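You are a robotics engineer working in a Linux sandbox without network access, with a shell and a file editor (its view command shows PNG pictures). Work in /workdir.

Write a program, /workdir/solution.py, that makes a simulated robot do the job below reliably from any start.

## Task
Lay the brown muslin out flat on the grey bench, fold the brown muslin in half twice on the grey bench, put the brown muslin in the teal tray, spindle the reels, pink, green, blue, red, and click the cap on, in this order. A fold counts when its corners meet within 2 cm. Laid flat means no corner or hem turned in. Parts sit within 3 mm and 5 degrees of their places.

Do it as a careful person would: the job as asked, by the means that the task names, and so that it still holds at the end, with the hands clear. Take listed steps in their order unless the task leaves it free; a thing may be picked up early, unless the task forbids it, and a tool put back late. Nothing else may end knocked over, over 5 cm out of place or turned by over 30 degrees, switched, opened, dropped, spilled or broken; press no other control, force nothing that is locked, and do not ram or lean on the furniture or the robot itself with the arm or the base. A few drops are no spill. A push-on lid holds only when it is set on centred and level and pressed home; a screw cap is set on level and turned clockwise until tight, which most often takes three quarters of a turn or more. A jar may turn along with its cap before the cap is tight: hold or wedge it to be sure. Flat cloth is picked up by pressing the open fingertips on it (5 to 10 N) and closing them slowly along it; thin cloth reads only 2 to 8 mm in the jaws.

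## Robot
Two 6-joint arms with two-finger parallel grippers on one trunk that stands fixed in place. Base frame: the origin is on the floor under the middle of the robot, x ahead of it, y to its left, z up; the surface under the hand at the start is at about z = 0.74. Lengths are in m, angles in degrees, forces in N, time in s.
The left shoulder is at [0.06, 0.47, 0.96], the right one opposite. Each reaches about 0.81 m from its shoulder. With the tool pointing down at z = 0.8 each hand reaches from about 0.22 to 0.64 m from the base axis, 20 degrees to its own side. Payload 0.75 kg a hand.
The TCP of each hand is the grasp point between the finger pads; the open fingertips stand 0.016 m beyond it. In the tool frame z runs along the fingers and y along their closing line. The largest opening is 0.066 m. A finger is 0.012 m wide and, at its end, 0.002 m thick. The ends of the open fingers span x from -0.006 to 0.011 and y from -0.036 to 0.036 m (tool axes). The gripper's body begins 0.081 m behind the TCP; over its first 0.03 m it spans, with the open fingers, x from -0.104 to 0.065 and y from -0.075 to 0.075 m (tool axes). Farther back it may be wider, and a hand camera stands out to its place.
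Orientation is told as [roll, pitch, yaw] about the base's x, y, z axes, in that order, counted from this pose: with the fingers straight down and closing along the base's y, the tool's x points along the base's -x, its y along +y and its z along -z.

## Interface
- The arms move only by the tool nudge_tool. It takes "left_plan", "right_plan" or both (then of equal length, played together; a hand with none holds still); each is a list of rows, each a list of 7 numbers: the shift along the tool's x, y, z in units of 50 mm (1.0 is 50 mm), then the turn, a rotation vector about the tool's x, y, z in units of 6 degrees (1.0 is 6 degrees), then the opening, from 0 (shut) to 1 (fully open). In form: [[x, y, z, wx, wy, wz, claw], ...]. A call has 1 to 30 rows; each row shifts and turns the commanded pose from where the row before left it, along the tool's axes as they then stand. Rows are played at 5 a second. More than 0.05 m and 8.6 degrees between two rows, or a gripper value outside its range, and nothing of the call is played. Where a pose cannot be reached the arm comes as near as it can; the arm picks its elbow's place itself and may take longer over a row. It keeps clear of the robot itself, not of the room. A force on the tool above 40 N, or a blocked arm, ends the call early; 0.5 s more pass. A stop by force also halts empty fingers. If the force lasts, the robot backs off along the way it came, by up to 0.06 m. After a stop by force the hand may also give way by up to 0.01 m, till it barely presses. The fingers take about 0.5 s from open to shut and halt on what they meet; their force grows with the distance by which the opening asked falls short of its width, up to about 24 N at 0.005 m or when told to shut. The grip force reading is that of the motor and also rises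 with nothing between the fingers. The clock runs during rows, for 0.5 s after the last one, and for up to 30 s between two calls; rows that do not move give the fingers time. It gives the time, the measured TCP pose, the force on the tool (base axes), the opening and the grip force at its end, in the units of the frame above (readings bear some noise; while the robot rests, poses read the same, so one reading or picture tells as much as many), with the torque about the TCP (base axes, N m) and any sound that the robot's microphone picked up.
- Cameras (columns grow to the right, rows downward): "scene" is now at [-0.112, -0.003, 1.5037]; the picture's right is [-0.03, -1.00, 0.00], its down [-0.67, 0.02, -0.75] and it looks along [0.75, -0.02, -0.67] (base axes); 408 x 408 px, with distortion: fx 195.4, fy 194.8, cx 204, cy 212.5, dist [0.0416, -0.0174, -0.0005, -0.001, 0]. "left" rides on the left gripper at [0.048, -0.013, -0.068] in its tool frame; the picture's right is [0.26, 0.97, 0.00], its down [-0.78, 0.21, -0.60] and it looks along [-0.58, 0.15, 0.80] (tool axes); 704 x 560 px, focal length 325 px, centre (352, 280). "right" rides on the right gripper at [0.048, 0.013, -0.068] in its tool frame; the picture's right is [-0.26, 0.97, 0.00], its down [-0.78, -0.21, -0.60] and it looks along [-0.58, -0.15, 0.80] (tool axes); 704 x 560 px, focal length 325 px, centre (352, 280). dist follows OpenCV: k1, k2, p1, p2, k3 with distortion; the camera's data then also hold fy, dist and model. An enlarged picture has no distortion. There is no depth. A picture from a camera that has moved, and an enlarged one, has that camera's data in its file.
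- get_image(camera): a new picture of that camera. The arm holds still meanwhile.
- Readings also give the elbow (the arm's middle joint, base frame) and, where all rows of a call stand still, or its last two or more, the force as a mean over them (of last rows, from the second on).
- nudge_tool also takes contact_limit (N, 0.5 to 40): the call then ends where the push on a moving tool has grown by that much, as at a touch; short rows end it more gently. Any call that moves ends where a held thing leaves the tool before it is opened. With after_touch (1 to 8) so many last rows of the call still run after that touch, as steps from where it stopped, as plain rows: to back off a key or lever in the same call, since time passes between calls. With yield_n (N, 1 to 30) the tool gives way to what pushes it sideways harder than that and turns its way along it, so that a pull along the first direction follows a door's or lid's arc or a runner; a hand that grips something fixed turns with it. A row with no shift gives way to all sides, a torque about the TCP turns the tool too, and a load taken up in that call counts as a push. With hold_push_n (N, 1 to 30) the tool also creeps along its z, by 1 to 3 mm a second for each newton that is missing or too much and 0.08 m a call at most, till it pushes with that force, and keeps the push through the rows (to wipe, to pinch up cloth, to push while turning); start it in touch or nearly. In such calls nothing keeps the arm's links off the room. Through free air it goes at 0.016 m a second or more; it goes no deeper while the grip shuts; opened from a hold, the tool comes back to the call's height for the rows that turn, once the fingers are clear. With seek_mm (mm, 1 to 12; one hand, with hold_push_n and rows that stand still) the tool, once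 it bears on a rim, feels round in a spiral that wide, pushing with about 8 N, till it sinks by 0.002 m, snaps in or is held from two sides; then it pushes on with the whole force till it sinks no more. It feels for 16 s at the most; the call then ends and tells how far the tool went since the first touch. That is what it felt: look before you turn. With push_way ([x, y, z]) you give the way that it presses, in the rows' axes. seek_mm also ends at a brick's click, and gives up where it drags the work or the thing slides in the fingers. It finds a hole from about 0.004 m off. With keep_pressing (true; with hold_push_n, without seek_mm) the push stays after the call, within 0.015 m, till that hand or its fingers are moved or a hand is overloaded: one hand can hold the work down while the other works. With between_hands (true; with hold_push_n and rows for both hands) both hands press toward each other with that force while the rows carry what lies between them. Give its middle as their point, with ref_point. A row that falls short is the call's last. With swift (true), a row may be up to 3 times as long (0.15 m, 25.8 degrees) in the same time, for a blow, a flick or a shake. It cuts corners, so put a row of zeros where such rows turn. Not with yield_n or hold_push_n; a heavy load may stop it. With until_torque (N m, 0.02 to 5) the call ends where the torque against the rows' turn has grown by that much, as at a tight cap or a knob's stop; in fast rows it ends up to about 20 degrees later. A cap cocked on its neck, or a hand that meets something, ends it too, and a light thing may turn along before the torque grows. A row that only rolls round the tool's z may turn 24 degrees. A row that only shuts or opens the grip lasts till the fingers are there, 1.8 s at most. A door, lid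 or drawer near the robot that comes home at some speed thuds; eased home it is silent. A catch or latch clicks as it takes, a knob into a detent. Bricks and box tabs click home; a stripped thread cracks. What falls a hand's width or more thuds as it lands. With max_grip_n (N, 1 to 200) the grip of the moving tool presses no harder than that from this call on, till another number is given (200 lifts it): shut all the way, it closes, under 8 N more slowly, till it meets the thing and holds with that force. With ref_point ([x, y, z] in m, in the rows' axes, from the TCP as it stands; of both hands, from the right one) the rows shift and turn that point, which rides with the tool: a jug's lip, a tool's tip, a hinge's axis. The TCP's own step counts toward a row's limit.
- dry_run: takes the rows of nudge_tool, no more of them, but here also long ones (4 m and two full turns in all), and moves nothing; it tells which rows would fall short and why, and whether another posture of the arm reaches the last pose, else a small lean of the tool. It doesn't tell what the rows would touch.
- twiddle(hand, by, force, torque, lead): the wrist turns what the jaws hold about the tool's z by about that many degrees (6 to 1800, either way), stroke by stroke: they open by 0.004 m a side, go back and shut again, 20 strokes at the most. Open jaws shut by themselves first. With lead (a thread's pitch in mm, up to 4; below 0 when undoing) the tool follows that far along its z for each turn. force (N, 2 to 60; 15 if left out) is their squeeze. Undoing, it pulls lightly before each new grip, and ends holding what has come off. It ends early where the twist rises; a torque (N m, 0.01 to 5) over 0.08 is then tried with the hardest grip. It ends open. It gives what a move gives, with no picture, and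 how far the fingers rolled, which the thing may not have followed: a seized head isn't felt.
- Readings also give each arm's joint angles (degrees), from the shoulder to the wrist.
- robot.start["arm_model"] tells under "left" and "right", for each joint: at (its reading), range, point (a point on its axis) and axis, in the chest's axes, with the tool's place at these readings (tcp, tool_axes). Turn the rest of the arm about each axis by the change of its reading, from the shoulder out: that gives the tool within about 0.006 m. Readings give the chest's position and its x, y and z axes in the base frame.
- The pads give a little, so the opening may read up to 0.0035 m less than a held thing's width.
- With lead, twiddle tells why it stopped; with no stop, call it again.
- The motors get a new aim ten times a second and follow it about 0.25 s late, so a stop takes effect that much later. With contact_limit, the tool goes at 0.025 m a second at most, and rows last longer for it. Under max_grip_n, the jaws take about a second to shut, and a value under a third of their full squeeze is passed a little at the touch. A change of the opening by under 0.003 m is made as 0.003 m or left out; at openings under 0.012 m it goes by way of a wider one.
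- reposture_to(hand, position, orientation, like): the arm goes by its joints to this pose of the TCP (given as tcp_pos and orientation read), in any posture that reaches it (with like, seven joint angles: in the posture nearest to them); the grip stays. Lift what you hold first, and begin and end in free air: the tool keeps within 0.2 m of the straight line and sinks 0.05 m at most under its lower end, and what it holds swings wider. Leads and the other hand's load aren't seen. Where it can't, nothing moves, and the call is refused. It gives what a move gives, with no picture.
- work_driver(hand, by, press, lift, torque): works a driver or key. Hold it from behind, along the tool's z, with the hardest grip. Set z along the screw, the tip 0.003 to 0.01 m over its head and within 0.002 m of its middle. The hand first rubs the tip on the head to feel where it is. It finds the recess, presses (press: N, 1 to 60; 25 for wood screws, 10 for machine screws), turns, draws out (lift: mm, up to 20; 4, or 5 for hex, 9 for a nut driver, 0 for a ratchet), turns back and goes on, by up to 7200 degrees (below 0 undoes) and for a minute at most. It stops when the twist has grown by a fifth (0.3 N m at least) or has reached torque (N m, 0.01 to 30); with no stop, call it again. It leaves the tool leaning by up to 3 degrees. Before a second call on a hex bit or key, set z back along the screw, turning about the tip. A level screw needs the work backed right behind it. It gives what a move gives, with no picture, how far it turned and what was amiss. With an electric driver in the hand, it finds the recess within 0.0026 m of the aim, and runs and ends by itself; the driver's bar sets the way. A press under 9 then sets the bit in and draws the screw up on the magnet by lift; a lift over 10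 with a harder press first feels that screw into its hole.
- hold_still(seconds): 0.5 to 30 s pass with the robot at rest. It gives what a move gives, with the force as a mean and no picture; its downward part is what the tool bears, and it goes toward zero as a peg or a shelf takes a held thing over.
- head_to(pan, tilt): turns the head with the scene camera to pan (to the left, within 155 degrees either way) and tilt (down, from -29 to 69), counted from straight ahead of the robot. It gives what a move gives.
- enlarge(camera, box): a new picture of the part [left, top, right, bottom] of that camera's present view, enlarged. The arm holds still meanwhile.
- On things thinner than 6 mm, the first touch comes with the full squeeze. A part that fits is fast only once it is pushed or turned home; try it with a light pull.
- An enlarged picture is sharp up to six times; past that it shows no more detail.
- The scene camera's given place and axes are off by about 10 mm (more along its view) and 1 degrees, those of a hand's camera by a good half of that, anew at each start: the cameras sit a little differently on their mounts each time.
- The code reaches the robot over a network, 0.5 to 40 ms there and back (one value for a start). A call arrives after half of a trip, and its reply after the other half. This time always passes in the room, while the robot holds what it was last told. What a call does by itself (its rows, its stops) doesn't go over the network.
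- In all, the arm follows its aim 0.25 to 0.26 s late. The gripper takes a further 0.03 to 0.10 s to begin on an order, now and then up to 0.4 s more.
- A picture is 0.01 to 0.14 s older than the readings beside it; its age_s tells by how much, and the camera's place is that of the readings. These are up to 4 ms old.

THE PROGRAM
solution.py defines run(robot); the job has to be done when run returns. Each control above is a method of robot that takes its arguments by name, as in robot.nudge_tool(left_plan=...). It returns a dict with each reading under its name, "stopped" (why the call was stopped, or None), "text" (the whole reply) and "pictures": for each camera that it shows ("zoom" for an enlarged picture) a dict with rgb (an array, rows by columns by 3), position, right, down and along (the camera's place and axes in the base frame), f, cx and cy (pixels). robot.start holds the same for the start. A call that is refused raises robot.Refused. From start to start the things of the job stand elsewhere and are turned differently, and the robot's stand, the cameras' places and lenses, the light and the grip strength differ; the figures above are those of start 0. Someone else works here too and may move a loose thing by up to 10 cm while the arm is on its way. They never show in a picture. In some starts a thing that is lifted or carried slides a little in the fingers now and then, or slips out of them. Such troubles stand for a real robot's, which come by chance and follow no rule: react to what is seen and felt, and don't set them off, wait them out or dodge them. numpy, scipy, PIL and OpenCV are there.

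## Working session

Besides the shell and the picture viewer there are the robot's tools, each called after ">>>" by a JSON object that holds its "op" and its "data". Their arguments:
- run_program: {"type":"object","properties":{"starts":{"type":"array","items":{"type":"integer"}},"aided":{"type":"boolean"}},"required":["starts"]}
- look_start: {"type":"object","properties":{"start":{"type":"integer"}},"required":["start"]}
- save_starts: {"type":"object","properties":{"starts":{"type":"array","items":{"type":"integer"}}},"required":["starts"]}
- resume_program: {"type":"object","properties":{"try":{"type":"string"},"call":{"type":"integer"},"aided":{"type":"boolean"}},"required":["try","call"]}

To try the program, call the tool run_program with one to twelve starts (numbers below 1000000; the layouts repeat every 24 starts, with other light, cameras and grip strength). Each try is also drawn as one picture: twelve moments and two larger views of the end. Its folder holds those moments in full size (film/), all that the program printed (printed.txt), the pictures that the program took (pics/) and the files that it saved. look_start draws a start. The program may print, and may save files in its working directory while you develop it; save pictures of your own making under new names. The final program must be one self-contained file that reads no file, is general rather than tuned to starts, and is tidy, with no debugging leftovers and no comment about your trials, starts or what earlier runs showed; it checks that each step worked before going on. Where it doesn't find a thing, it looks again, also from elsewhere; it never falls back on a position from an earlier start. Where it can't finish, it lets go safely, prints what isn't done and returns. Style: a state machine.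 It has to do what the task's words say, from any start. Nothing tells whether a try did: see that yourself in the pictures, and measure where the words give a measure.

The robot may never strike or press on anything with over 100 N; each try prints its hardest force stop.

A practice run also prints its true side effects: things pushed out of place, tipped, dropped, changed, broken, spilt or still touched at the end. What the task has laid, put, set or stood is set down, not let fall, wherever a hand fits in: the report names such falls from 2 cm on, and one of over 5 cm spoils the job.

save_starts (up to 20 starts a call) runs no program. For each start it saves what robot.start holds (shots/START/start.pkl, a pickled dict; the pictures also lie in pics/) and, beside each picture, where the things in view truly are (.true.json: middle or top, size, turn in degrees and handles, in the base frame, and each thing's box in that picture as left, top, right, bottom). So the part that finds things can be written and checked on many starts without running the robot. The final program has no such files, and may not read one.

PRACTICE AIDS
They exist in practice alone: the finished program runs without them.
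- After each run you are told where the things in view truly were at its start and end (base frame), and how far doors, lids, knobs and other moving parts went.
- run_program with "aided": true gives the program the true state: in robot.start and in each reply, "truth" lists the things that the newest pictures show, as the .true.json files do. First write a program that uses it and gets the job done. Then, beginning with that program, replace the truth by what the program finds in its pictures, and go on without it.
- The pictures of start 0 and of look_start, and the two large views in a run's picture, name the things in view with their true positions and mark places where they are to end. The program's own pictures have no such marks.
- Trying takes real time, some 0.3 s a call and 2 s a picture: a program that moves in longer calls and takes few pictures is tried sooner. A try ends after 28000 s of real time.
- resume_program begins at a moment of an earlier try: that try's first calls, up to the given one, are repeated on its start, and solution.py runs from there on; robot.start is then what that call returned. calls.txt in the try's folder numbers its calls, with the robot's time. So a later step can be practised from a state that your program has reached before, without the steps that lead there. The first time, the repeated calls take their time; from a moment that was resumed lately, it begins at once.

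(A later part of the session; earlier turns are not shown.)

```bash
cd /workdir; sed -n 248,296p src/g_muslin.py; cat src/y_job.py src/z_run.py
```

```text
    def release(self, hands, opening=0.04, rows=2):
        self.let_go(hands, opening, rows)
        park(self.rig, hands)

    def put_down(self):
        """Lower whatever the hands still hold of the cloth onto the free part of the bench, and let go."""
        rig = self.rig
        holding = [h for h in HANDS if self.holds(h)]
        if holding:
            inward = np.mean([np.clip(rig.tip(h)[:2], self.place + 0.08, self.place + (0.16, 0.2)) - rig.tip(h)[:2]
                              for h in holding], 0) * (len(holding) == 1 or np.array([1, 0]))
            rig.follow({h: [reachable_pose(rig, h, at_height(rig.tip(h)[:2] + inward, z), pointing(yaw_of(rig.pose(h)[1])))
                            for z in (rig.tip(h)[2], BENCH_Z + 0.04)] for h in holding})
            self.release(holding)

    # -- spreading

    def open_further(self, sheet):
        """One step toward flat: lay the cloth flat if its near hem lies open, lay it out by any hem that shows, or open it up."""
        near_right, far_right, far_left, near_left = sheet.corners()
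        hem = near_left.corner - near_right.corner
        if self.is_flat_but_near(sheet):
            self.slide(sheet, (far_left.corner[1] + far_right.corner[1]) / 2)
        elif (sheet.share > 0.6 and norm(hem) > CLOTH_SIDE - 0.02 and abs(heading(hem) - 90) < 30
              and max(corner_doubt(near_left), corner_doubt(near_right)) < 2.5 and all(self.side_grips(sheet, FLAP).values())):
            self.lay_flat(self.side_grips(sheet, FLAP))
        elif sheet.share > 0.6 and (grips := self.plan_hem(sheet)):
            self.take_both(grips)
            self.lay_by_hem(sheet)
        elif choice := self.choose_tip(sheet, sheet.tips(), ["left"]):
            self.take_one(*choice)
            self.open_up(sheet)
        else:
            self.fetch(sheet)

    def choose_tip(self, sheet, tips, hands):
        """A hand and its grip at whichever of the tips looks most like a corner, or None."""
        choices = [(plan[0] / 3 + corner_doubt(tip) / 2 - 25 * norm(tip.point - sheet.middle) + self.chance.random(), hand, plan[1])
                   for tip in tips for hand in hands for plan in [self.plan_tip(hand, sheet, tip)] if plan]
        return min(choices, key=lambda choice: choice[0])[1:] if choices else None

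    def take_one(self, hand, grip):
        if grip is None:
            raise Trouble("the muslin is out of reach")
        self.hover({hand: grip})
        return self.take(hand, grip)

    def trail(self, hand, sheet, first, last):
        """Hang the cloth up by the hand that holds it, and trail it out between two places."""


# ---------------------------------------------------------------- the job

class Job:
    """The state machine. Each state does or checks one step, and names the state that follows."""

    # State: how often it may be entered, the state that follows trouble in it, and the first step that is not done in it.
    STATES = {"survey": (3, "survey", 0), "move_tray_aside": (50, "move_tray_aside", 0), "spread": (30, "spread", 0),
              "fold_once": (8, "spread", 1), "fold_twice": (8, "spread", 1), "fetch_tray": (16, "fetch_tray", 2),
              "stow": (8, "check_tray", 2), "check_tray": (12, "check_tray", 2), "move_tray_back": (6, "move_tray_back", 3),
              "find_spindle": (4, "find_spindle", 4), "thread_reel": (24, "check_reel", 4), "check_reel": (30, "check_reel", 4),
              "put_cap_on": (14, "check_cap", 5), "check_cap": (18, "check_cap", 5)}
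    STEPS = ("laying the muslin flat", "folding it twice", "putting it in the tray", "putting the tray back",
             "spindling the reels", "clicking the cap on")

    def __init__(self, robot):
        self.rig = Rig(robot)
        self.state, self.visits = "survey", dict.fromkeys(self.STATES, 0)
        self.muslin = self.spindle = self.tray = self.tray_home = None
        self.trouble, self.taken_off = None, False

    def step(self):
        state = self.state
        most, fallback, _ = self.STATES[state]
        self.visits[state] += 1
        if self.visits[state] > most:
            self.give_up()
            return
        try:
            self.state = getattr(self, state)()
        except Trouble as trouble:
            log('TROUBLE', state, trouble)  #D
            self.state, self.trouble = fallback, trouble
            self.let_go()

    def let_go(self):
        """Set down what the hands hold and take them away, as far as that can be done."""
        phase = self.STATES[self.state][2]
        actions = [] if self.muslin is None else [self.muslin.put_down] if phase < 4 else [self.spindle.put_away]
        for action in actions + [lambda: withdraw(self.rig)]:
            with contextlib.suppress(Trouble):
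                action()

    def give_up(self):
        self.let_go()
        print(f"Gave up in '{self.state}' ({self.trouble}). Not done:", "; ".join(self.STEPS[self.STATES[self.state][2]:]))
        self.state = "done"

    # -- getting ready

    def survey(self):
        rig = self.rig
        rig.call("head_to", pan=0, tilt=48)
        rig.move(PARKED, opening={h: FULL_OPENING for h in HANDS})
        rig.scene = View(rig.call("get_image", camera="scene")["pictures"]["scene"])
        survey = Survey(rig)
        survey.take_pictures()
        agreement = survey.solve()
        if min(agreement.values()) < 0.55:
            for errors in (rig.scene_error, *(arm.errors for arm in rig.arms.values())):
                errors[:] = 0.0
            raise Trouble("the cameras do not agree")
        log(agreement, survey.board, survey.tray, survey.bench)  #D
        rig.scene = rig.scene.moved(rig.scene.place + rig.scene_error[:3], turn(rig.scene_error[3:]) @ rig.scene.axes)
        rig.board = self.board = survey.board  #D
        front, right = survey.bench[0], survey.board[1] + 0.17
        self.spindle = Spindle(rig, survey.board, front, guess_spindle(survey.shots[1]["view"], survey.board),
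                               {name: hole - UP * REEL_HEIGHT / 2 for name, hole in survey.holes.items()})
        self.muslin = Muslin(rig, front, right, self.spindle.posts())
        return "move_tray_aside"

    def tray_is_at(self, place):
        zone = at_height([[0.2, -0.1], [0.2, 0.75], [0.75, 0.2]], BENCH_Z)
        self.tray = find_tray(self.rig.scene_view(zone))
        log('  tray', f3(self.tray), 'true', f3(gauge(self, TRUTH['teal tray']['centre'])) if TRUTH else '')  #D
        return norm((self.tray - place)[:2]) < 0.012 and abs(self.tray[2] - place[2]) < 6

    def move_tray_aside(self):
        """The tray stands where the muslin is to lie, so it is slid out of the way for a while."""
        aside = np.array([self.muslin.front + 0.135, self.muslin.right + 0.67, 0.0])
        if self.tray_is_at(aside):
            return "spread"
        tray, rest, sheet = self.tray, aside[1] - self.tray[1], self.muslin.see()
        if np.abs((sheet.edge - tray[:2]) @ turn(UP * np.radians(tray[2]))[:2, :2]).max(1).min() < TRAY_SIZE / 2 + 0.006 \
                and not self.taken_off:
            self.muslin.take_off(sheet, tray)
            self.taken_off = True
            return "move_tray_aside"
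        self.taken_off = False
        slide_tray(self.rig, tray, [np.array([aside[0], tray[1] + share * rest, turned * tray[2]])
                                    for share, turned in ((0.12, 0.5), (0.33, 0.0), (1.0, 0.0))])
        self.tray_home = tray if self.tray_home is None else self.tray_home
        return "move_tray_aside"

    # -- the muslin

    def spread(self):
        sheet = self.muslin.see()
        if self.muslin.lies_ready(sheet):
            return "fold_once"
        self.trouble = "the muslin does not lie flat"
        self.muslin.open_further(sheet)
        return "move_tray_aside"

    def fold_once(self):
        sheet = self.muslin.see()
        if not self.muslin.lies_ready(sheet):
            raise Trouble("the muslin no longer lies flat")
        self.muslin.fold_once(sheet)
        return "fold_twice"

    def fold_twice(self):
        sheet = self.muslin.see()
        if not self.muslin.is_folded(sheet, 1):
            raise Trouble("the corners of the first fold do not meet")
        self.muslin.fold_twice(sheet)
        return "fetch_tray"

    def fetch_tray(self):
        """Both hands reach the tray only close beside the folded muslin."""
        sheet = self.muslin.see()
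        if not self.muslin.is_folded(sheet, 2):
            self.trouble = "the corners of the second fold do not meet"
            return "move_tray_aside"
        beside = np.array([TRAY_WITHIN_REACH, sheet.edge[:, 1].max() + TRAY_SIZE / 2 + 0.01, 0.0])
        if self.tray_is_at(beside):
            return "stow"
        slide_tray(self.rig, self.tray, [beside])
        return "fetch_tray"

    def stow(self):
        self.muslin.lay_in_tray(self.muslin.see(), self.tray)
        return "check_tray"

    def check_tray(self):
        self.tray_is_at(self.tray)
        try:
            sheet = self.muslin.see_in_tray(self.tray)
        except Trouble:
            return "fetch_tray"
        if self.muslin.is_folded(sheet, 2):
            return "move_tray_back"
        self.trouble = "the muslin does not lie folded in the tray"
        return "move_tray_aside"

    def move_tray_back(self):
        if self.tray_is_at(self.tray_home):
            log('home', f3(tcorners(self.rig)) if TRUTH else '')  #D
            return "find_spindle"
        slide_tray(self.rig, self.tray, [self.tray_home])
        return "move_tray_back"

    # -- the reels and the cap

    def next_reel(self):
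        return list(REEL_RADIUS)[len(self.spindle.threaded)]

    def find_spindle(self):
        self.spindle.see_tip()
        return "thread_reel"

    def thread_reel(self):
        if not self.spindle.pick_up(self.next_reel()):
            self.spindle.set_down()
            return "thread_reel"
        self.spindle.thread()
        return "check_reel"

    def check_reel(self):
        name = self.next_reel()
        if self.spindle.top_reel(self.spindle.see_tip(), len(self.spindle.threaded) + 1) is not None:
            self.spindle.threaded.append(name)
            self.spindle.places.pop(name, None)
        return "put_cap_on" if len(self.spindle.threaded) == len(REEL_RADIUS) else "thread_reel"

    def put_cap_on(self):
        if not self.spindle.pick_up("cap"):
            self.spindle.set_down()
            return "put_cap_on"
        self.spindle.click_on()
        return "check_cap"

    def check_cap(self):
        gap = self.spindle.cap_gap()
        if gap is None:
            self.spindle.see_tip()
            return "put_cap_on"
        if gap > 0.003:
            self.trouble = "the cap is not home"
            self.spindle.press_cap(gap)
            return "check_cap"
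        park(self.rig)
        return "done"


def run(robot):
    job = Job(robot)
    while job.state != "done":
        job.step()
```

```bash
cd /workdir; cat src/a_geometry.py src/b_rig.py src/e_handling.py
```

```text
"""Lay the muslin flat, fold it twice, put it in the tray, spindle the four reels and click the cap on."""
import contextlib
import copy
import itertools
from collections import namedtuple

import cv2
import numpy as np
from scipy.optimize import least_squares
from scipy.spatial import cKDTree
from scipy.spatial.transform import Rotation

cv2.setNumThreads(1)

# ---------------------------------------------------------------- the robot and the things of the job

HANDS = ("left", "right")
OTHER = {"left": "right", "right": "left"}
SIDE = {"left": 1.0, "right": -1.0}
UP = np.array([0.0, 0.0, 1.0])
FINGERS_DOWN = np.diag([-1.0, 1.0, -1.0])
FULL_OPENING = 0.066
ELBOW_ROOM = 0.045                              # how far sideways an elbow may swing behind its shoulder
FINGERTIP = np.array([0.0034, 0.0, 0.015])      # middle of the fingers' end, tool frame
FINGERTIP_HALF_WIDTH = 0.005
# Outline edges of the finger on the tool's +y side with the jaws shut: back, tip and inner edge.
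FINGER_EDGES = np.array([[[0.00812, 0.00124, 0.0164], [0.01425, 0.01506, -0.0146]],
                         [[0.00800, -0.00005, 0.0153], [-0.00160, -0.00032, 0.0147]],
                         [[-0.00104, -0.00026, 0.0164], [-0.01607, 0.00395, -0.0246]]])
# The gripper's rail, the two housings that stand out from it, and the wrist, as boxes in the tool frame.
HAND_BOXES = (((-0.025, 0.03), (-0.078, 0.078), (-0.11, -0.07)), ((-0.108, -0.03), (-0.03, 0.03), (-0.125, -0.075)),
              ((0.03, 0.066), (-0.026, 0.026), (-0.085, -0.055)), ((-0.03, 0.03), (-0.03, 0.03), (-0.2, -0.11)))
HAND_BODY = np.array([point for box in HAND_BOXES
                      for point in itertools.product(*(np.linspace(a, b, 2 + int((b - a) / 0.015)) for a, b in box))])
PLATFORM_EDGE = np.array([0.163, 0.882])        # x and z of the upper front edge of the robot's platform

BENCH_Z = 0.74
BOARD_SIZE = np.array([0.30, 0.19])
BOARD_Z = BENCH_Z + 0.009
TRAY_SIZE, TRAY_HEIGHT, TRAY_FLOOR = 0.25, 0.03, 0.005
TRAY_WITHIN_REACH = 0.34                        # x of the tray's middle, when both hands are to reach into it
REEL_RADIUS = {"pink": 0.028, "green": 0.026, "blue": 0.024, "red": 0.022}   # in spindling order
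REEL_HEIGHT, REEL_BORE = 0.022, 0.0047
CAP_RADIUS, CAP_HEIGHT, CAP_BORE = 0.011, 0.017, 0.004
SPINDLE_HEIGHT, ROD_RADIUS = 0.112, 0.004
SPINDLE_FOOT_HEIGHT, SPINDLE_FOOT_RADIUS = 0.014, 0.042
CLOTH_SIDE = 0.352


class Trouble(Exception):
    """A step did not work; the state machine decides how to go on."""


# ---------------------------------------------------------------- geometry

def norm(v):
    return float(np.linalg.norm(v))


def unit(v):
    v = np.asarray(v, float)
    return v / np.maximum(np.linalg.norm(v, axis=-1, keepdims=True), 1e-12)


def perp(v):
    """A plane vector turned a quarter turn anticlockwise."""
    v = np.asarray(v, float)
    return np.stack([-v[..., 1], v[..., 0]], -1)


def heading(v):
    return float(np.degrees(np.arctan2(v[1], v[0])))


def toward(degrees):
    return np.array([np.cos(np.radians(degrees)), np.sin(np.radians(degrees))])


def wrap(degrees, period=360.0):
    return (degrees + period / 2) % period - period / 2


def at_height(xy, z):
    xy = np.asarray(xy, float)[..., :2]
    return np.concatenate([xy, np.broadcast_to(z, xy.shape[:-1])[..., None]], -1)


def turn(rotvec):
    return Rotation.from_rotvec(rotvec).as_matrix()


def rotvec_of(matrix):
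    return Rotation.from_matrix(matrix).as_rotvec()


def angle_between(a, b):
    return float(np.degrees(np.arccos(np.clip(unit(a) @ unit(b), -1, 1))))


def turn_onto(a, b):
    """The shortest rotation that takes direction a to direction b."""
    return turn(unit(np.cross(a, b)) * np.radians(angle_between(a, b)))


def pointing(yaw, lean=0.0, lean_to=None):
    """Fingers down and turned by yaw, then leaned so that they point toward the heading lean_to."""
    axis = at_height(-perp(toward(yaw if lean_to is None else lean_to)), 0.0)
    return turn(axis * np.radians(lean)) @ turn(UP * np.radians(yaw)) @ FINGERS_DOWN


def rectangle(centre, size, yaw):
    """The four corners, anticlockwise."""
    u = toward(yaw)
    half = np.array([[1, 1], [-1, 1], [-1, -1], [1, -1]]) * np.asarray(size) / 2
    return np.asarray(centre)[:2] + half @ np.array([u, perp(u)])


class View:
    """A pinhole picture with the camera's place in the base frame."""

    def __init__(self, picture):
        self.rgb = picture["rgb"]
        self.place = np.array(picture["position"], float)
        u, _, vt = np.linalg.svd(np.array([picture["right"], picture["down"], picture["along"]], float).T)
        self.axes = u @ vt
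        self.focal = np.array([picture["f"], picture.get("fy", picture["f"])], float)
        self.centre = np.array([picture["cx"], picture["cy"]], float) - 0.5
        self.size = np.array(self.rgb.shape[1::-1])
        self.grey = None        # the colour of the bench to this camera

    def moved(self, place, axes):
        view = copy.copy(self)
        view.place, view.axes = place, axes
        return view

    def depth(self, points):
        return (np.asarray(points) - self.place) @ self.axes[:, 2]

    def project(self, points):
        local = (np.asarray(points, float) - self.place) @ self.axes
        return local[..., :2] / np.maximum(local[..., 2:], 1e-3) * self.focal + self.centre

    def sees(self, points, margin=2):
        uv = self.project(points)
        return (self.depth(points) > 0.02) & np.all((uv >= margin) & (uv <= self.size - 1 - margin), -1)

    def ray(self, uv):
        return unit(at_height((np.asarray(uv, float) - self.centre) / self.focal, 1.0) @ self.axes.T)

    def on_plane(self, uv, point, normal):
        ray = self.ray(uv)
        return self.place + ray * ((np.asarray(point) - self.place) @ normal / (ray @ normal))[..., None]

    def on_level(self, uv, z):
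        return self.on_plane(uv, UP * z, UP)


def triangulate(views, pixels):
    """The point nearest to the rays through the pixels, and its largest distance from them."""
    across = [np.eye(3) - np.outer(v.ray(uv), v.ray(uv)) for v, uv in zip(views, pixels)]
    point = np.linalg.solve(sum(across), sum(a @ v.place for a, v in zip(across, views)))
    return point, max(norm(a @ (point - v.place)) for a, v in zip(across, views))


class Arm:
    """Reach of one arm, and the difference between its read and its true pose.

    errors holds six joint offsets, the shift and tilt of the arm's base, and the shift and turn
    of the hand camera on its mount."""

    ERROR_SPREAD = np.r_[np.radians([1.2, 0.5, 0.5, 4.0, 2.0, 2.5]), [0.005] * 3, np.radians([0.3] * 2),
                         [0.007] * 3, np.radians([0.6] * 3)]
    JOINT_STIFFNESS = np.array([43.0, 200.0, 170.0, 10.0, 37.0, 10.0])      # N m per radian

    def __init__(self, hand, start):
        model = start["arm_model"][hand]
        points = np.array(model["point"]) + start["chest position"]
        self.shoulder = points[1]
        self.upper, self.fore = norm(points[3] - points[1]), norm(points[5] - points[3])
        self.hand = norm(np.array(model["tcp"]) + start["chest position"] - points[5])
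        upper_lean = angle_between(points[3] - points[1], UP) * np.sign(
            (points[3] - points[1])[:2] @ (points[5] - points[1])[:2])
        self.upper_limit = upper_lean + model["range"][1][1] - model["at"][1]
        place, axes = read_pose(start, hand)
        camera = View(start["pictures"][hand])
        self.mount = axes.T @ (camera.place - place), axes.T @ camera.axes
        self.errors = np.zeros(len(self.ERROR_SPREAD))

    def joints(self, place, axes):
        """Points and axes of the six joints for a pose, and how far it stays inside the arm's limits (degrees)."""
        wrist = place - self.hand * axes[:, 2]
        span = wrist - self.shoulder
        out = at_height(unit(span[:2]), 0.0)
        length = np.clip(norm(span), 0.05, self.upper + self.fore - 1e-6)
        bend = np.arccos(np.clip((self.upper ** 2 + length ** 2 - self.fore ** 2) / (2 * self.upper * length), -1, 1))
        lean = np.arctan2(norm(span[:2]), span[2]) - bend
        elbow = self.shoulder + self.upper * (np.sin(lean) * out + np.cos(lean) * UP)
        fore, pitch = unit(wrist - elbow), np.cross(UP, out)
        wrist_axis = unit(np.cross(fore, axes[:, 2]))
        wrist_bend = angle_between(fore, axes[:, 2])
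        spare = min(np.degrees(bend) - 9, self.upper_limit - np.degrees(lean) - 2, wrist_bend - 10, 122 - wrist_bend,
                    100 - angle_between(pitch, wrist_axis), 168 - angle_between(wrist_axis, axes[:, 1]),
                    np.degrees(lean) + 20, 200 * (ELBOW_ROOM - abs(elbow[1] - self.shoulder[1]) * (lean < 0)))
        return (np.array([self.shoulder, self.shoulder, elbow, wrist, wrist, wrist]),
                np.array([UP, pitch, pitch, fore, wrist_axis, axes[:, 2]]), spare)

    def error_motion(self, points, axes, errors):
        """Rotation and shift from read to true, for one or many postures."""
        rotation, shift = turn([errors[9], errors[10], 0.0]), errors[6:9]
        shift = shift + self.shoulder - rotation @ self.shoulder
        for k in range(6):
            joint, point = turn(axes[..., k, :] * errors[k]), points[..., k, :, None]
            shift = shift + (rotation @ (point - joint @ point))[..., 0]
            rotation = rotation @ joint
        return rotation, shift

    def true_pose(self, place, axes):
        rotation, shift = self.error_motion(*self.joints(place, axes)[:2], self.errors)
        return rotation @ place + shift, rotation @ axes

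    def pose_to_read(self, place, axes):
        read = place, axes
        for _ in range(3):
            rotation, shift = self.error_motion(*self.joints(*read)[:2], self.errors)
            read = rotation.T @ (place - shift), rotation.T @ axes
        return read

    def camera_mount(self, errors=None):
        errors = self.errors if errors is None else errors
        return self.mount[0] + errors[11:14], self.mount[1] @ turn(errors[14:17])

    def spare(self, place, axes):
        return self.joints(*self.pose_to_read(place, axes))[2]

    def pressing_pose(self, place, axes, force):
        """Where to send the soft arm so that it stays at this pose and bears on what it touches with that force."""
        points, ways, _ = self.joints(place, axes)
        return self.turned((place, axes), np.cross(ways, place + axes @ FINGERTIP - points) @ force / self.JOINT_STIFFNESS)

    def dead_band(self, place):
        """How far friction lets each joint trail its command; at the shoulder it grows with the load."""
        return np.radians([0.12, 0.25 + 1.1 * norm((place - self.shoulder)[:2]), 0.41, 0.23, 0.25, 0.13])

    def turned(self, pose, turns):
        """The pose after small turns of the joints."""
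        points, ways, _ = self.joints(*pose)
        return pose[0] + turns @ np.cross(ways, pose[0] - points), turn(turns @ ways) @ pose[1]

    def turns_between(self, pose, other):
        """The turns of the joints that lead from one pose to another nearby."""
        points, ways, _ = self.joints(*pose)
        return np.linalg.lstsq(np.c_[np.cross(ways, pose[0] - points), ways].T,
                               np.r_[other[0] - pose[0], rotvec_of(other[1] @ pose[1].T)], rcond=1e-3)[0]

    def heading_to(self, place):
        return heading(np.asarray(place)[:2] - self.shoulder[:2])

    def reaches(self, tip, axes):
        place = tip - axes @ FINGERTIP
        return self.joints(place, axes)[2] > -8 and self.spare(place, axes) > 0

    def leaned_to_reach(self, tip, axes, most=90):
        """These axes, leaned from or toward the shoulder just far enough for the fingertips to reach tip, or None."""
        pivot = at_height(-perp(toward(self.heading_to(tip))), 0.0)
        sense = 1 if norm((tip - self.shoulder)[:2]) > 0.3 else -1
        for lean in sense * np.r_[0:most + 1:3, -3:-19:-3]:
            leaned = turn(pivot * np.radians(lean)) @ axes
            if self.reaches(tip, leaned):
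                return leaned
        return None

    def level_grip(self, tip, yaw, least=0.0):
        """The most upright axes of that yaw that put both fingertips level at tip, or None."""
        if abs(wrap(yaw - self.heading_to(tip))) <= 125:
            for lean in np.arange(least, 40, 3):
                if all(self.reaches(tip + UP * rise, pointing(yaw, lean)) for rise in (-0.015, 0.02)):
                    return pointing(yaw, lean)
        return None


def tip_pose(tip, axes):
    return np.asarray(tip, float) - axes @ FINGERTIP, axes


def lean_of(axes):
    return angle_between(axes[:, 2], -UP)


def yaw_of(axes):
    return heading(-perp(axes[:2, 1]))


def hand_points(hand, opening):
    """Points on the fingers, and on the body and camera of a hand, in its tool frame."""
    back = np.arange(0.0, 0.09, 0.008)
    fingers = [np.c_[x + slope * back, side * (opening / 2 + 0.002 + thick * back), 0.015 - back]
               for x, slope in ((-0.002, -0.37), (0.003, 0.0), (0.008, 0.2)) for side in (1, -1) for thick in (0.0, 0.45)]
    body = np.stack(np.meshgrid(np.linspace(-0.104, 0.065, 12), np.linspace(-0.075, 0.075, 11), [-0.081, -0.11, -0.14]), -1)
    lens = np.array([[0.26 * SIDE[hand], 0.97, 0.0], [-0.78, 0.21 * SIDE[hand], -0.6], [-0.58, 0.15 * SIDE[hand], 0.8]])
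    cube = np.stack(np.meshgrid([-0.022, 0, 0.022], [-0.022, 0, 0.022], [0.0, -0.03]), -1).reshape(-1, 3) @ lens
    return np.concatenate(fingers), np.r_[body.reshape(-1, 3), cube + [0.048, -0.013 * SIDE[hand], -0.068]]


def clearance(hand, pose, opening, posts):
    """The least distance from a hand to the posts (x, y, radius, top), and from its body to the bench."""
    fingers, body = (pose[0] + points @ pose[1].T for points in hand_points(hand, opening))
    points, least = np.r_[fingers, body], body[:, 2].min() - BENCH_Z
    for x, y, radius, top in posts:
        aside, above = np.hypot(points[:, 0] - x, points[:, 1] - y) - radius, points[:, 2] - top
        least = min(least, np.min(np.hypot(np.maximum(aside, 0), np.maximum(above, 0)) + np.minimum(np.maximum(aside, above), 0)))
    return least


def hands_apart(poses):
    """The least distance between the bodies of both hands at these poses."""
    left, right = (poses[h][0] + HAND_BODY @ poses[h][1].T for h in HANDS)
    return cKDTree(left).query(right)[0].min()


def platform_gap(pose):
    """How far the body of a hand stays from the platform that carries the arms."""
    return ((pose[0] + HAND_BODY @ pose[1].T)[:, ::2] - PLATFORM_EDGE).max(1).min()


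def read_pose(reading, hand):
    axes = Rotation.from_euler("xyz", reading[hand + "_orientation"], degrees=True).as_matrix() @ FINGERS_DOWN
    return np.array(reading[hand + "_tcp_pos"], float), axes


# ---------------------------------------------------------------- moving and looking

class Rig:
    """The robot, spoken to in true base-frame poses."""

    def __init__(self, robot):
        self.robot = robot
        self.reading = dict(robot.start)
        self.arms = {h: Arm(h, robot.start) for h in HANDS}
        self.aim = {h: read_pose(self.reading, h) for h in HANDS}
        self.lead = {h: np.zeros(6) for h in HANDS}
        self.jaws = {h: self.opening(h) for h in HANDS}
        self.scene_error = np.zeros(6)
        self.scene = None
        self.grey = {}

    def call(self, control, **arguments):
        try:
            reply = getattr(self.robot, control)(**arguments)
        except self.robot.Refused as refusal:
            self.aim = {h: read_pose(self.reading, h) for h in HANDS}
            raise Trouble(f"{control} was refused: {refusal}") from refusal
        self.reading.update(reply)
        return reply

    def pose(self, hand):
        return self.arms[hand].true_pose(*read_pose(self.reading, hand))

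    def tip(self, hand):
        place, axes = self.pose(hand)
        return place + axes @ FINGERTIP

    def opening(self, hand):
        return self.reading[hand + "_opening"]

    def force(self, hand):
        return np.array(self.reading[hand + "_contact_force"], float)

    def aimed_pose(self, hand):
        return self.arms[hand].true_pose(*self.aim[hand])

    def rows_along(self, hand, path):
        """Rows for a path, with every joint's command leading by its dead band in the way that it turns."""
        arm, rows = self.arms[hand], []
        sent = arm.turned(self.aim[hand], self.lead[hand])
        for place, axes, opening in path:
            last, aim = self.aim[hand], arm.pose_to_read(place, axes)
            room = 1 - max(norm(aim[0] - last[0]) / 0.05, norm(rotvec_of(last[1].T @ aim[1])) / 0.15)
            band = arm.dead_band(place)
            swing = np.clip(8 * arm.turns_between(last, aim), -2.5 * room * band, 2.5 * room * band)
            self.aim[hand], self.jaws[hand] = aim, opening
            self.lead[hand] = np.clip(self.lead[hand] + swing, -band, band)
            (place, axes), sent = sent, arm.turned(aim, self.lead[hand])
            rows.append([float(x) for x in (*(axes.T @ (sent[0] - place) / 0.05), *(np.degrees(rotvec_of(axes.T @ sent[1])) / 6),
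                                            np.clip(opening / FULL_OPENING, 0, 1))])
        return rows

    def anchor(self, hand):
        """Count the next rows from where the hand has got to, so that what it fell short by is made up for."""
        arm, here = self.arms[hand], read_pose(self.reading, hand)
        band = arm.dead_band(here[0])
        self.lead[hand] = np.clip(self.lead[hand] + arm.turns_between(here, self.aim[hand]), -band, band)
        self.aim[hand] = here

    def play(self, paths, pressing=False, **options):
        """Play equally long lists of (place, axes, opening); tells why the motion was stopped, if it was."""
        plans = {hand + "_plan": self.rows_along(hand, path) for hand, path in paths.items()}
        stopped = None
        for first in range(0, len(next(iter(plans.values()))), 30):
            stopped = self.call("nudge_tool", **{key: plan[first:first + 30] for key, plan in plans.items()}, **options)["stopped"]
            if stopped:
                break
        if stopped or not pressing:
            for hand in paths:
                self.anchor(hand)
        return stopped

    def follow(self, routes, step=0.035, opening=None, **options):
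        """Move each hand through its list of (place, axes) waypoints, the hands in step with each other."""
        routes = {h: [self.aimed_pose(h)] + list(route) for h, route in routes.items()}
        legs = [max(max(norm(r[i + 1][0] - r[i][0]) / step, norm(rotvec_of(r[i][1].T @ r[i + 1][1])) / 0.1, 0.05)
                    for r in routes.values()) for i in range(len(next(iter(routes.values()))) - 1)]
        count = int(np.ceil(sum(legs)))
        pace = np.r_[0.5, np.ones(count - 1), 0.5] if count > 1 else np.ones(1)
        progress = np.interp(np.cumsum(pace) / pace.sum() * sum(legs), np.r_[0, np.cumsum(legs)], range(len(legs) + 1))
        paths = {}
        for hand, route in routes.items():
            width = (opening or {}).get(hand, self.jaws[hand])
            paths[hand] = []
            for t in progress:
                i = min(int(t), len(legs) - 1)
                (p0, a0), (p1, a1) = route[i], route[i + 1]
                place, axes = p0 + (t - i) * (p1 - p0), a0 @ turn((t - i) * rotvec_of(a0.T @ a1))
                paths[hand].append((place, axes, width))
        return self.play(paths, **options)

    def move(self, goals, within=None, **options):
        """Move each hand straight to its (place, axes)."""
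        return self.follow({h: [goal] for h, goal in goals.items()}, **options) or self.correct(goals, within)

    def correct(self, goals, within):
        """Make up for what is left of a motion, until the fingertips are within that distance of their goals."""
        for _ in range(4 if within else 0):
            off = {h: [(p, a)] for h, (p, a) in goals.items() if norm(self.tip(h) - p - a @ FINGERTIP) > within}
            stopped = self.follow(off) if off else None
            if stopped or not off:
                return stopped
        return None

    def set_jaws(self, openings, rows=1, **options):
        """Open or shut the jaws in so many rows, while the hands stand still."""
        plans = {hand + "_plan": [[0.0] * 6 + [float(np.clip(w / FULL_OPENING, 0, 1))]
                                  for w in np.linspace(self.jaws[hand], width, rows + 1)[1:]]
                 for hand, width in openings.items()}
        self.jaws.update(openings)
        return self.call("nudge_tool", **plans, **options)["stopped"]

    def placed(self, camera, picture):
        """The picture as a View from where its camera truly is."""
        view = View(picture)
        view.grey = self.grey.get(camera)
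        if camera == "scene":
            return view.moved(view.place + self.scene_error[:3], turn(self.scene_error[3:]) @ view.axes)
        place, axes = self.pose(camera)
        offset, mount = self.arms[camera].camera_mount()
        return view.moved(place + axes @ offset, axes @ mount)

    def look(self, hand):
        return self.placed(hand, self.call("get_image", camera=hand)["pictures"][hand])

    def enlarge(self, camera, whole, points, margin=0.0):
        """An enlarged picture of the part of the whole view that holds the points."""
        uv = whole.project(points).reshape(-1, 2)
        pad = margin * whole.focal[0] / float(np.min(whole.depth(points)))
        half = np.clip(np.max((np.ptp(uv, axis=0) / 2 + pad) / whole.size), 1 / 12, 0.5) * whole.size
        middle = np.clip((uv.min(0) + uv.max(0)) / 2, half, whole.size - half)
        box = [float(x) for x in np.r_[middle - half, middle + half]]
        return self.placed(camera, self.call("enlarge", camera=camera, box=box)["pictures"]["zoom"])

    def scene_view(self, points, margin=0.0):
        return self.enlarge("scene", self.scene, points, margin)


# ---------------------------------------------------------------- moves that several steps share

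PARKED = {"left": (np.array([0.31, 0.50, 1.04]), pointing(0)), "right": (np.array([0.36, -0.42, 1.02]), pointing(0))}


def reachable_pose(rig, hand, tip, axes):
    """The pose with the fingertips at tip, leaned from these axes as far as the arm needs, its body clear of the bench."""
    leaned = rig.arms[hand].leaned_to_reach(np.asarray(tip, float), axes)
    if leaned is None:
        raise Trouble(f"the {hand} hand cannot reach {np.round(tip, 2)}")
    place, _ = tip_pose(tip, leaned)
    return place + UP * max(0.008 - clearance(hand, (place, leaned), 0.0, ()), 0.0), leaned


def travel(rig, goals, height, **options):
    """Go up to that height, across, and down to the goals."""
    routes = {}
    for hand, (place, axes) in goals.items():
        here, now = rig.pose(hand)
        routes[hand] = [reachable_pose(rig, hand, at_height(p + a @ FINGERTIP, max(height, (p + a @ FINGERTIP)[2])), a)
                        for p, a in ((here, now), (place, axes))] + [(place, axes)]
    stopped = rig.follow(routes, **options)
    if stopped or any(norm(rig.pose(hand)[0] - place) > 0.025 for hand, (place, _) in goals.items()):
        raise Trouble(f"a hand did not get to its goal ({stopped or 'fell short'})")


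def park(rig, hands=HANDS):
    away = [h for h in hands if norm(rig.pose(h)[0] - PARKED[h][0]) > 0.03]
    if away:
        travel(rig, {h: PARKED[h] for h in away}, 0.93, step=0.045)


def withdraw(rig):
    """Open and park both hands, by way of their joints if there is no straight way."""
    rig.set_jaws({h: np.clip(rig.opening(h) + 0.014, 0.03, FULL_OPENING) for h in HANDS})
    for hand in HANDS:
        try:
            park(rig, [hand])
        except Trouble:
            place, axes = rig.pose(hand)
            rig.move({hand: (at_height(place, max(place[2], 0.98)), axes)})
            rig.call("reposture_to", hand=hand, position=[float(x) for x in PARKED[hand][0]], orientation=[0.0, 0.0, 0.0])
            rig.aim[hand], rig.lead[hand] = read_pose(rig.reading, hand), np.zeros(6)


def pushing_down(rig, hand, force):
    return {"hold_push_n": force, "push_way": [float(x) for x in -rig.pose(hand)[1][2]]}


def slide_tray(rig, tray, goals):
    """Take the tray by its left wall and slide it through the goals (x, y, yaw)."""
    def grip(pose, z):
        outward = perp(toward(pose[2]))
        return tip_pose(at_height(pose[:2] + outward * (TRAY_SIZE / 2 - 0.003), z), pointing(pose[2]))

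    low = BENCH_Z + 0.017
    travel(rig, {"left": grip(tray, low + 0.035)}, 0.88, opening={"left": 0.028})
    rig.move({"left": grip(tray, low + 0.03)}, within=0.002)
    stopped = rig.move({"left": grip(tray, low)}, step=0.015)
    rig.set_jaws({"left": 0.0}, rows=2)
    log('  tray gripped', st(rig, 'left'))  #D
    held = not stopped and 0.002 < rig.opening("left") < 0.009
    if held:
        rig.follow({"left": [grip(goal, low) for goal in goals]}, step=0.018)
        rig.move({"left": grip(goals[-1], low)}, step=0.015)
    rig.set_jaws({"left": 0.022})
    place, axes = rig.pose("left")
    rig.move({"left": (place + 0.06 * UP, axes)})
    park(rig)
    if not held:
        raise Trouble("the fingers missed the tray's wall")
```

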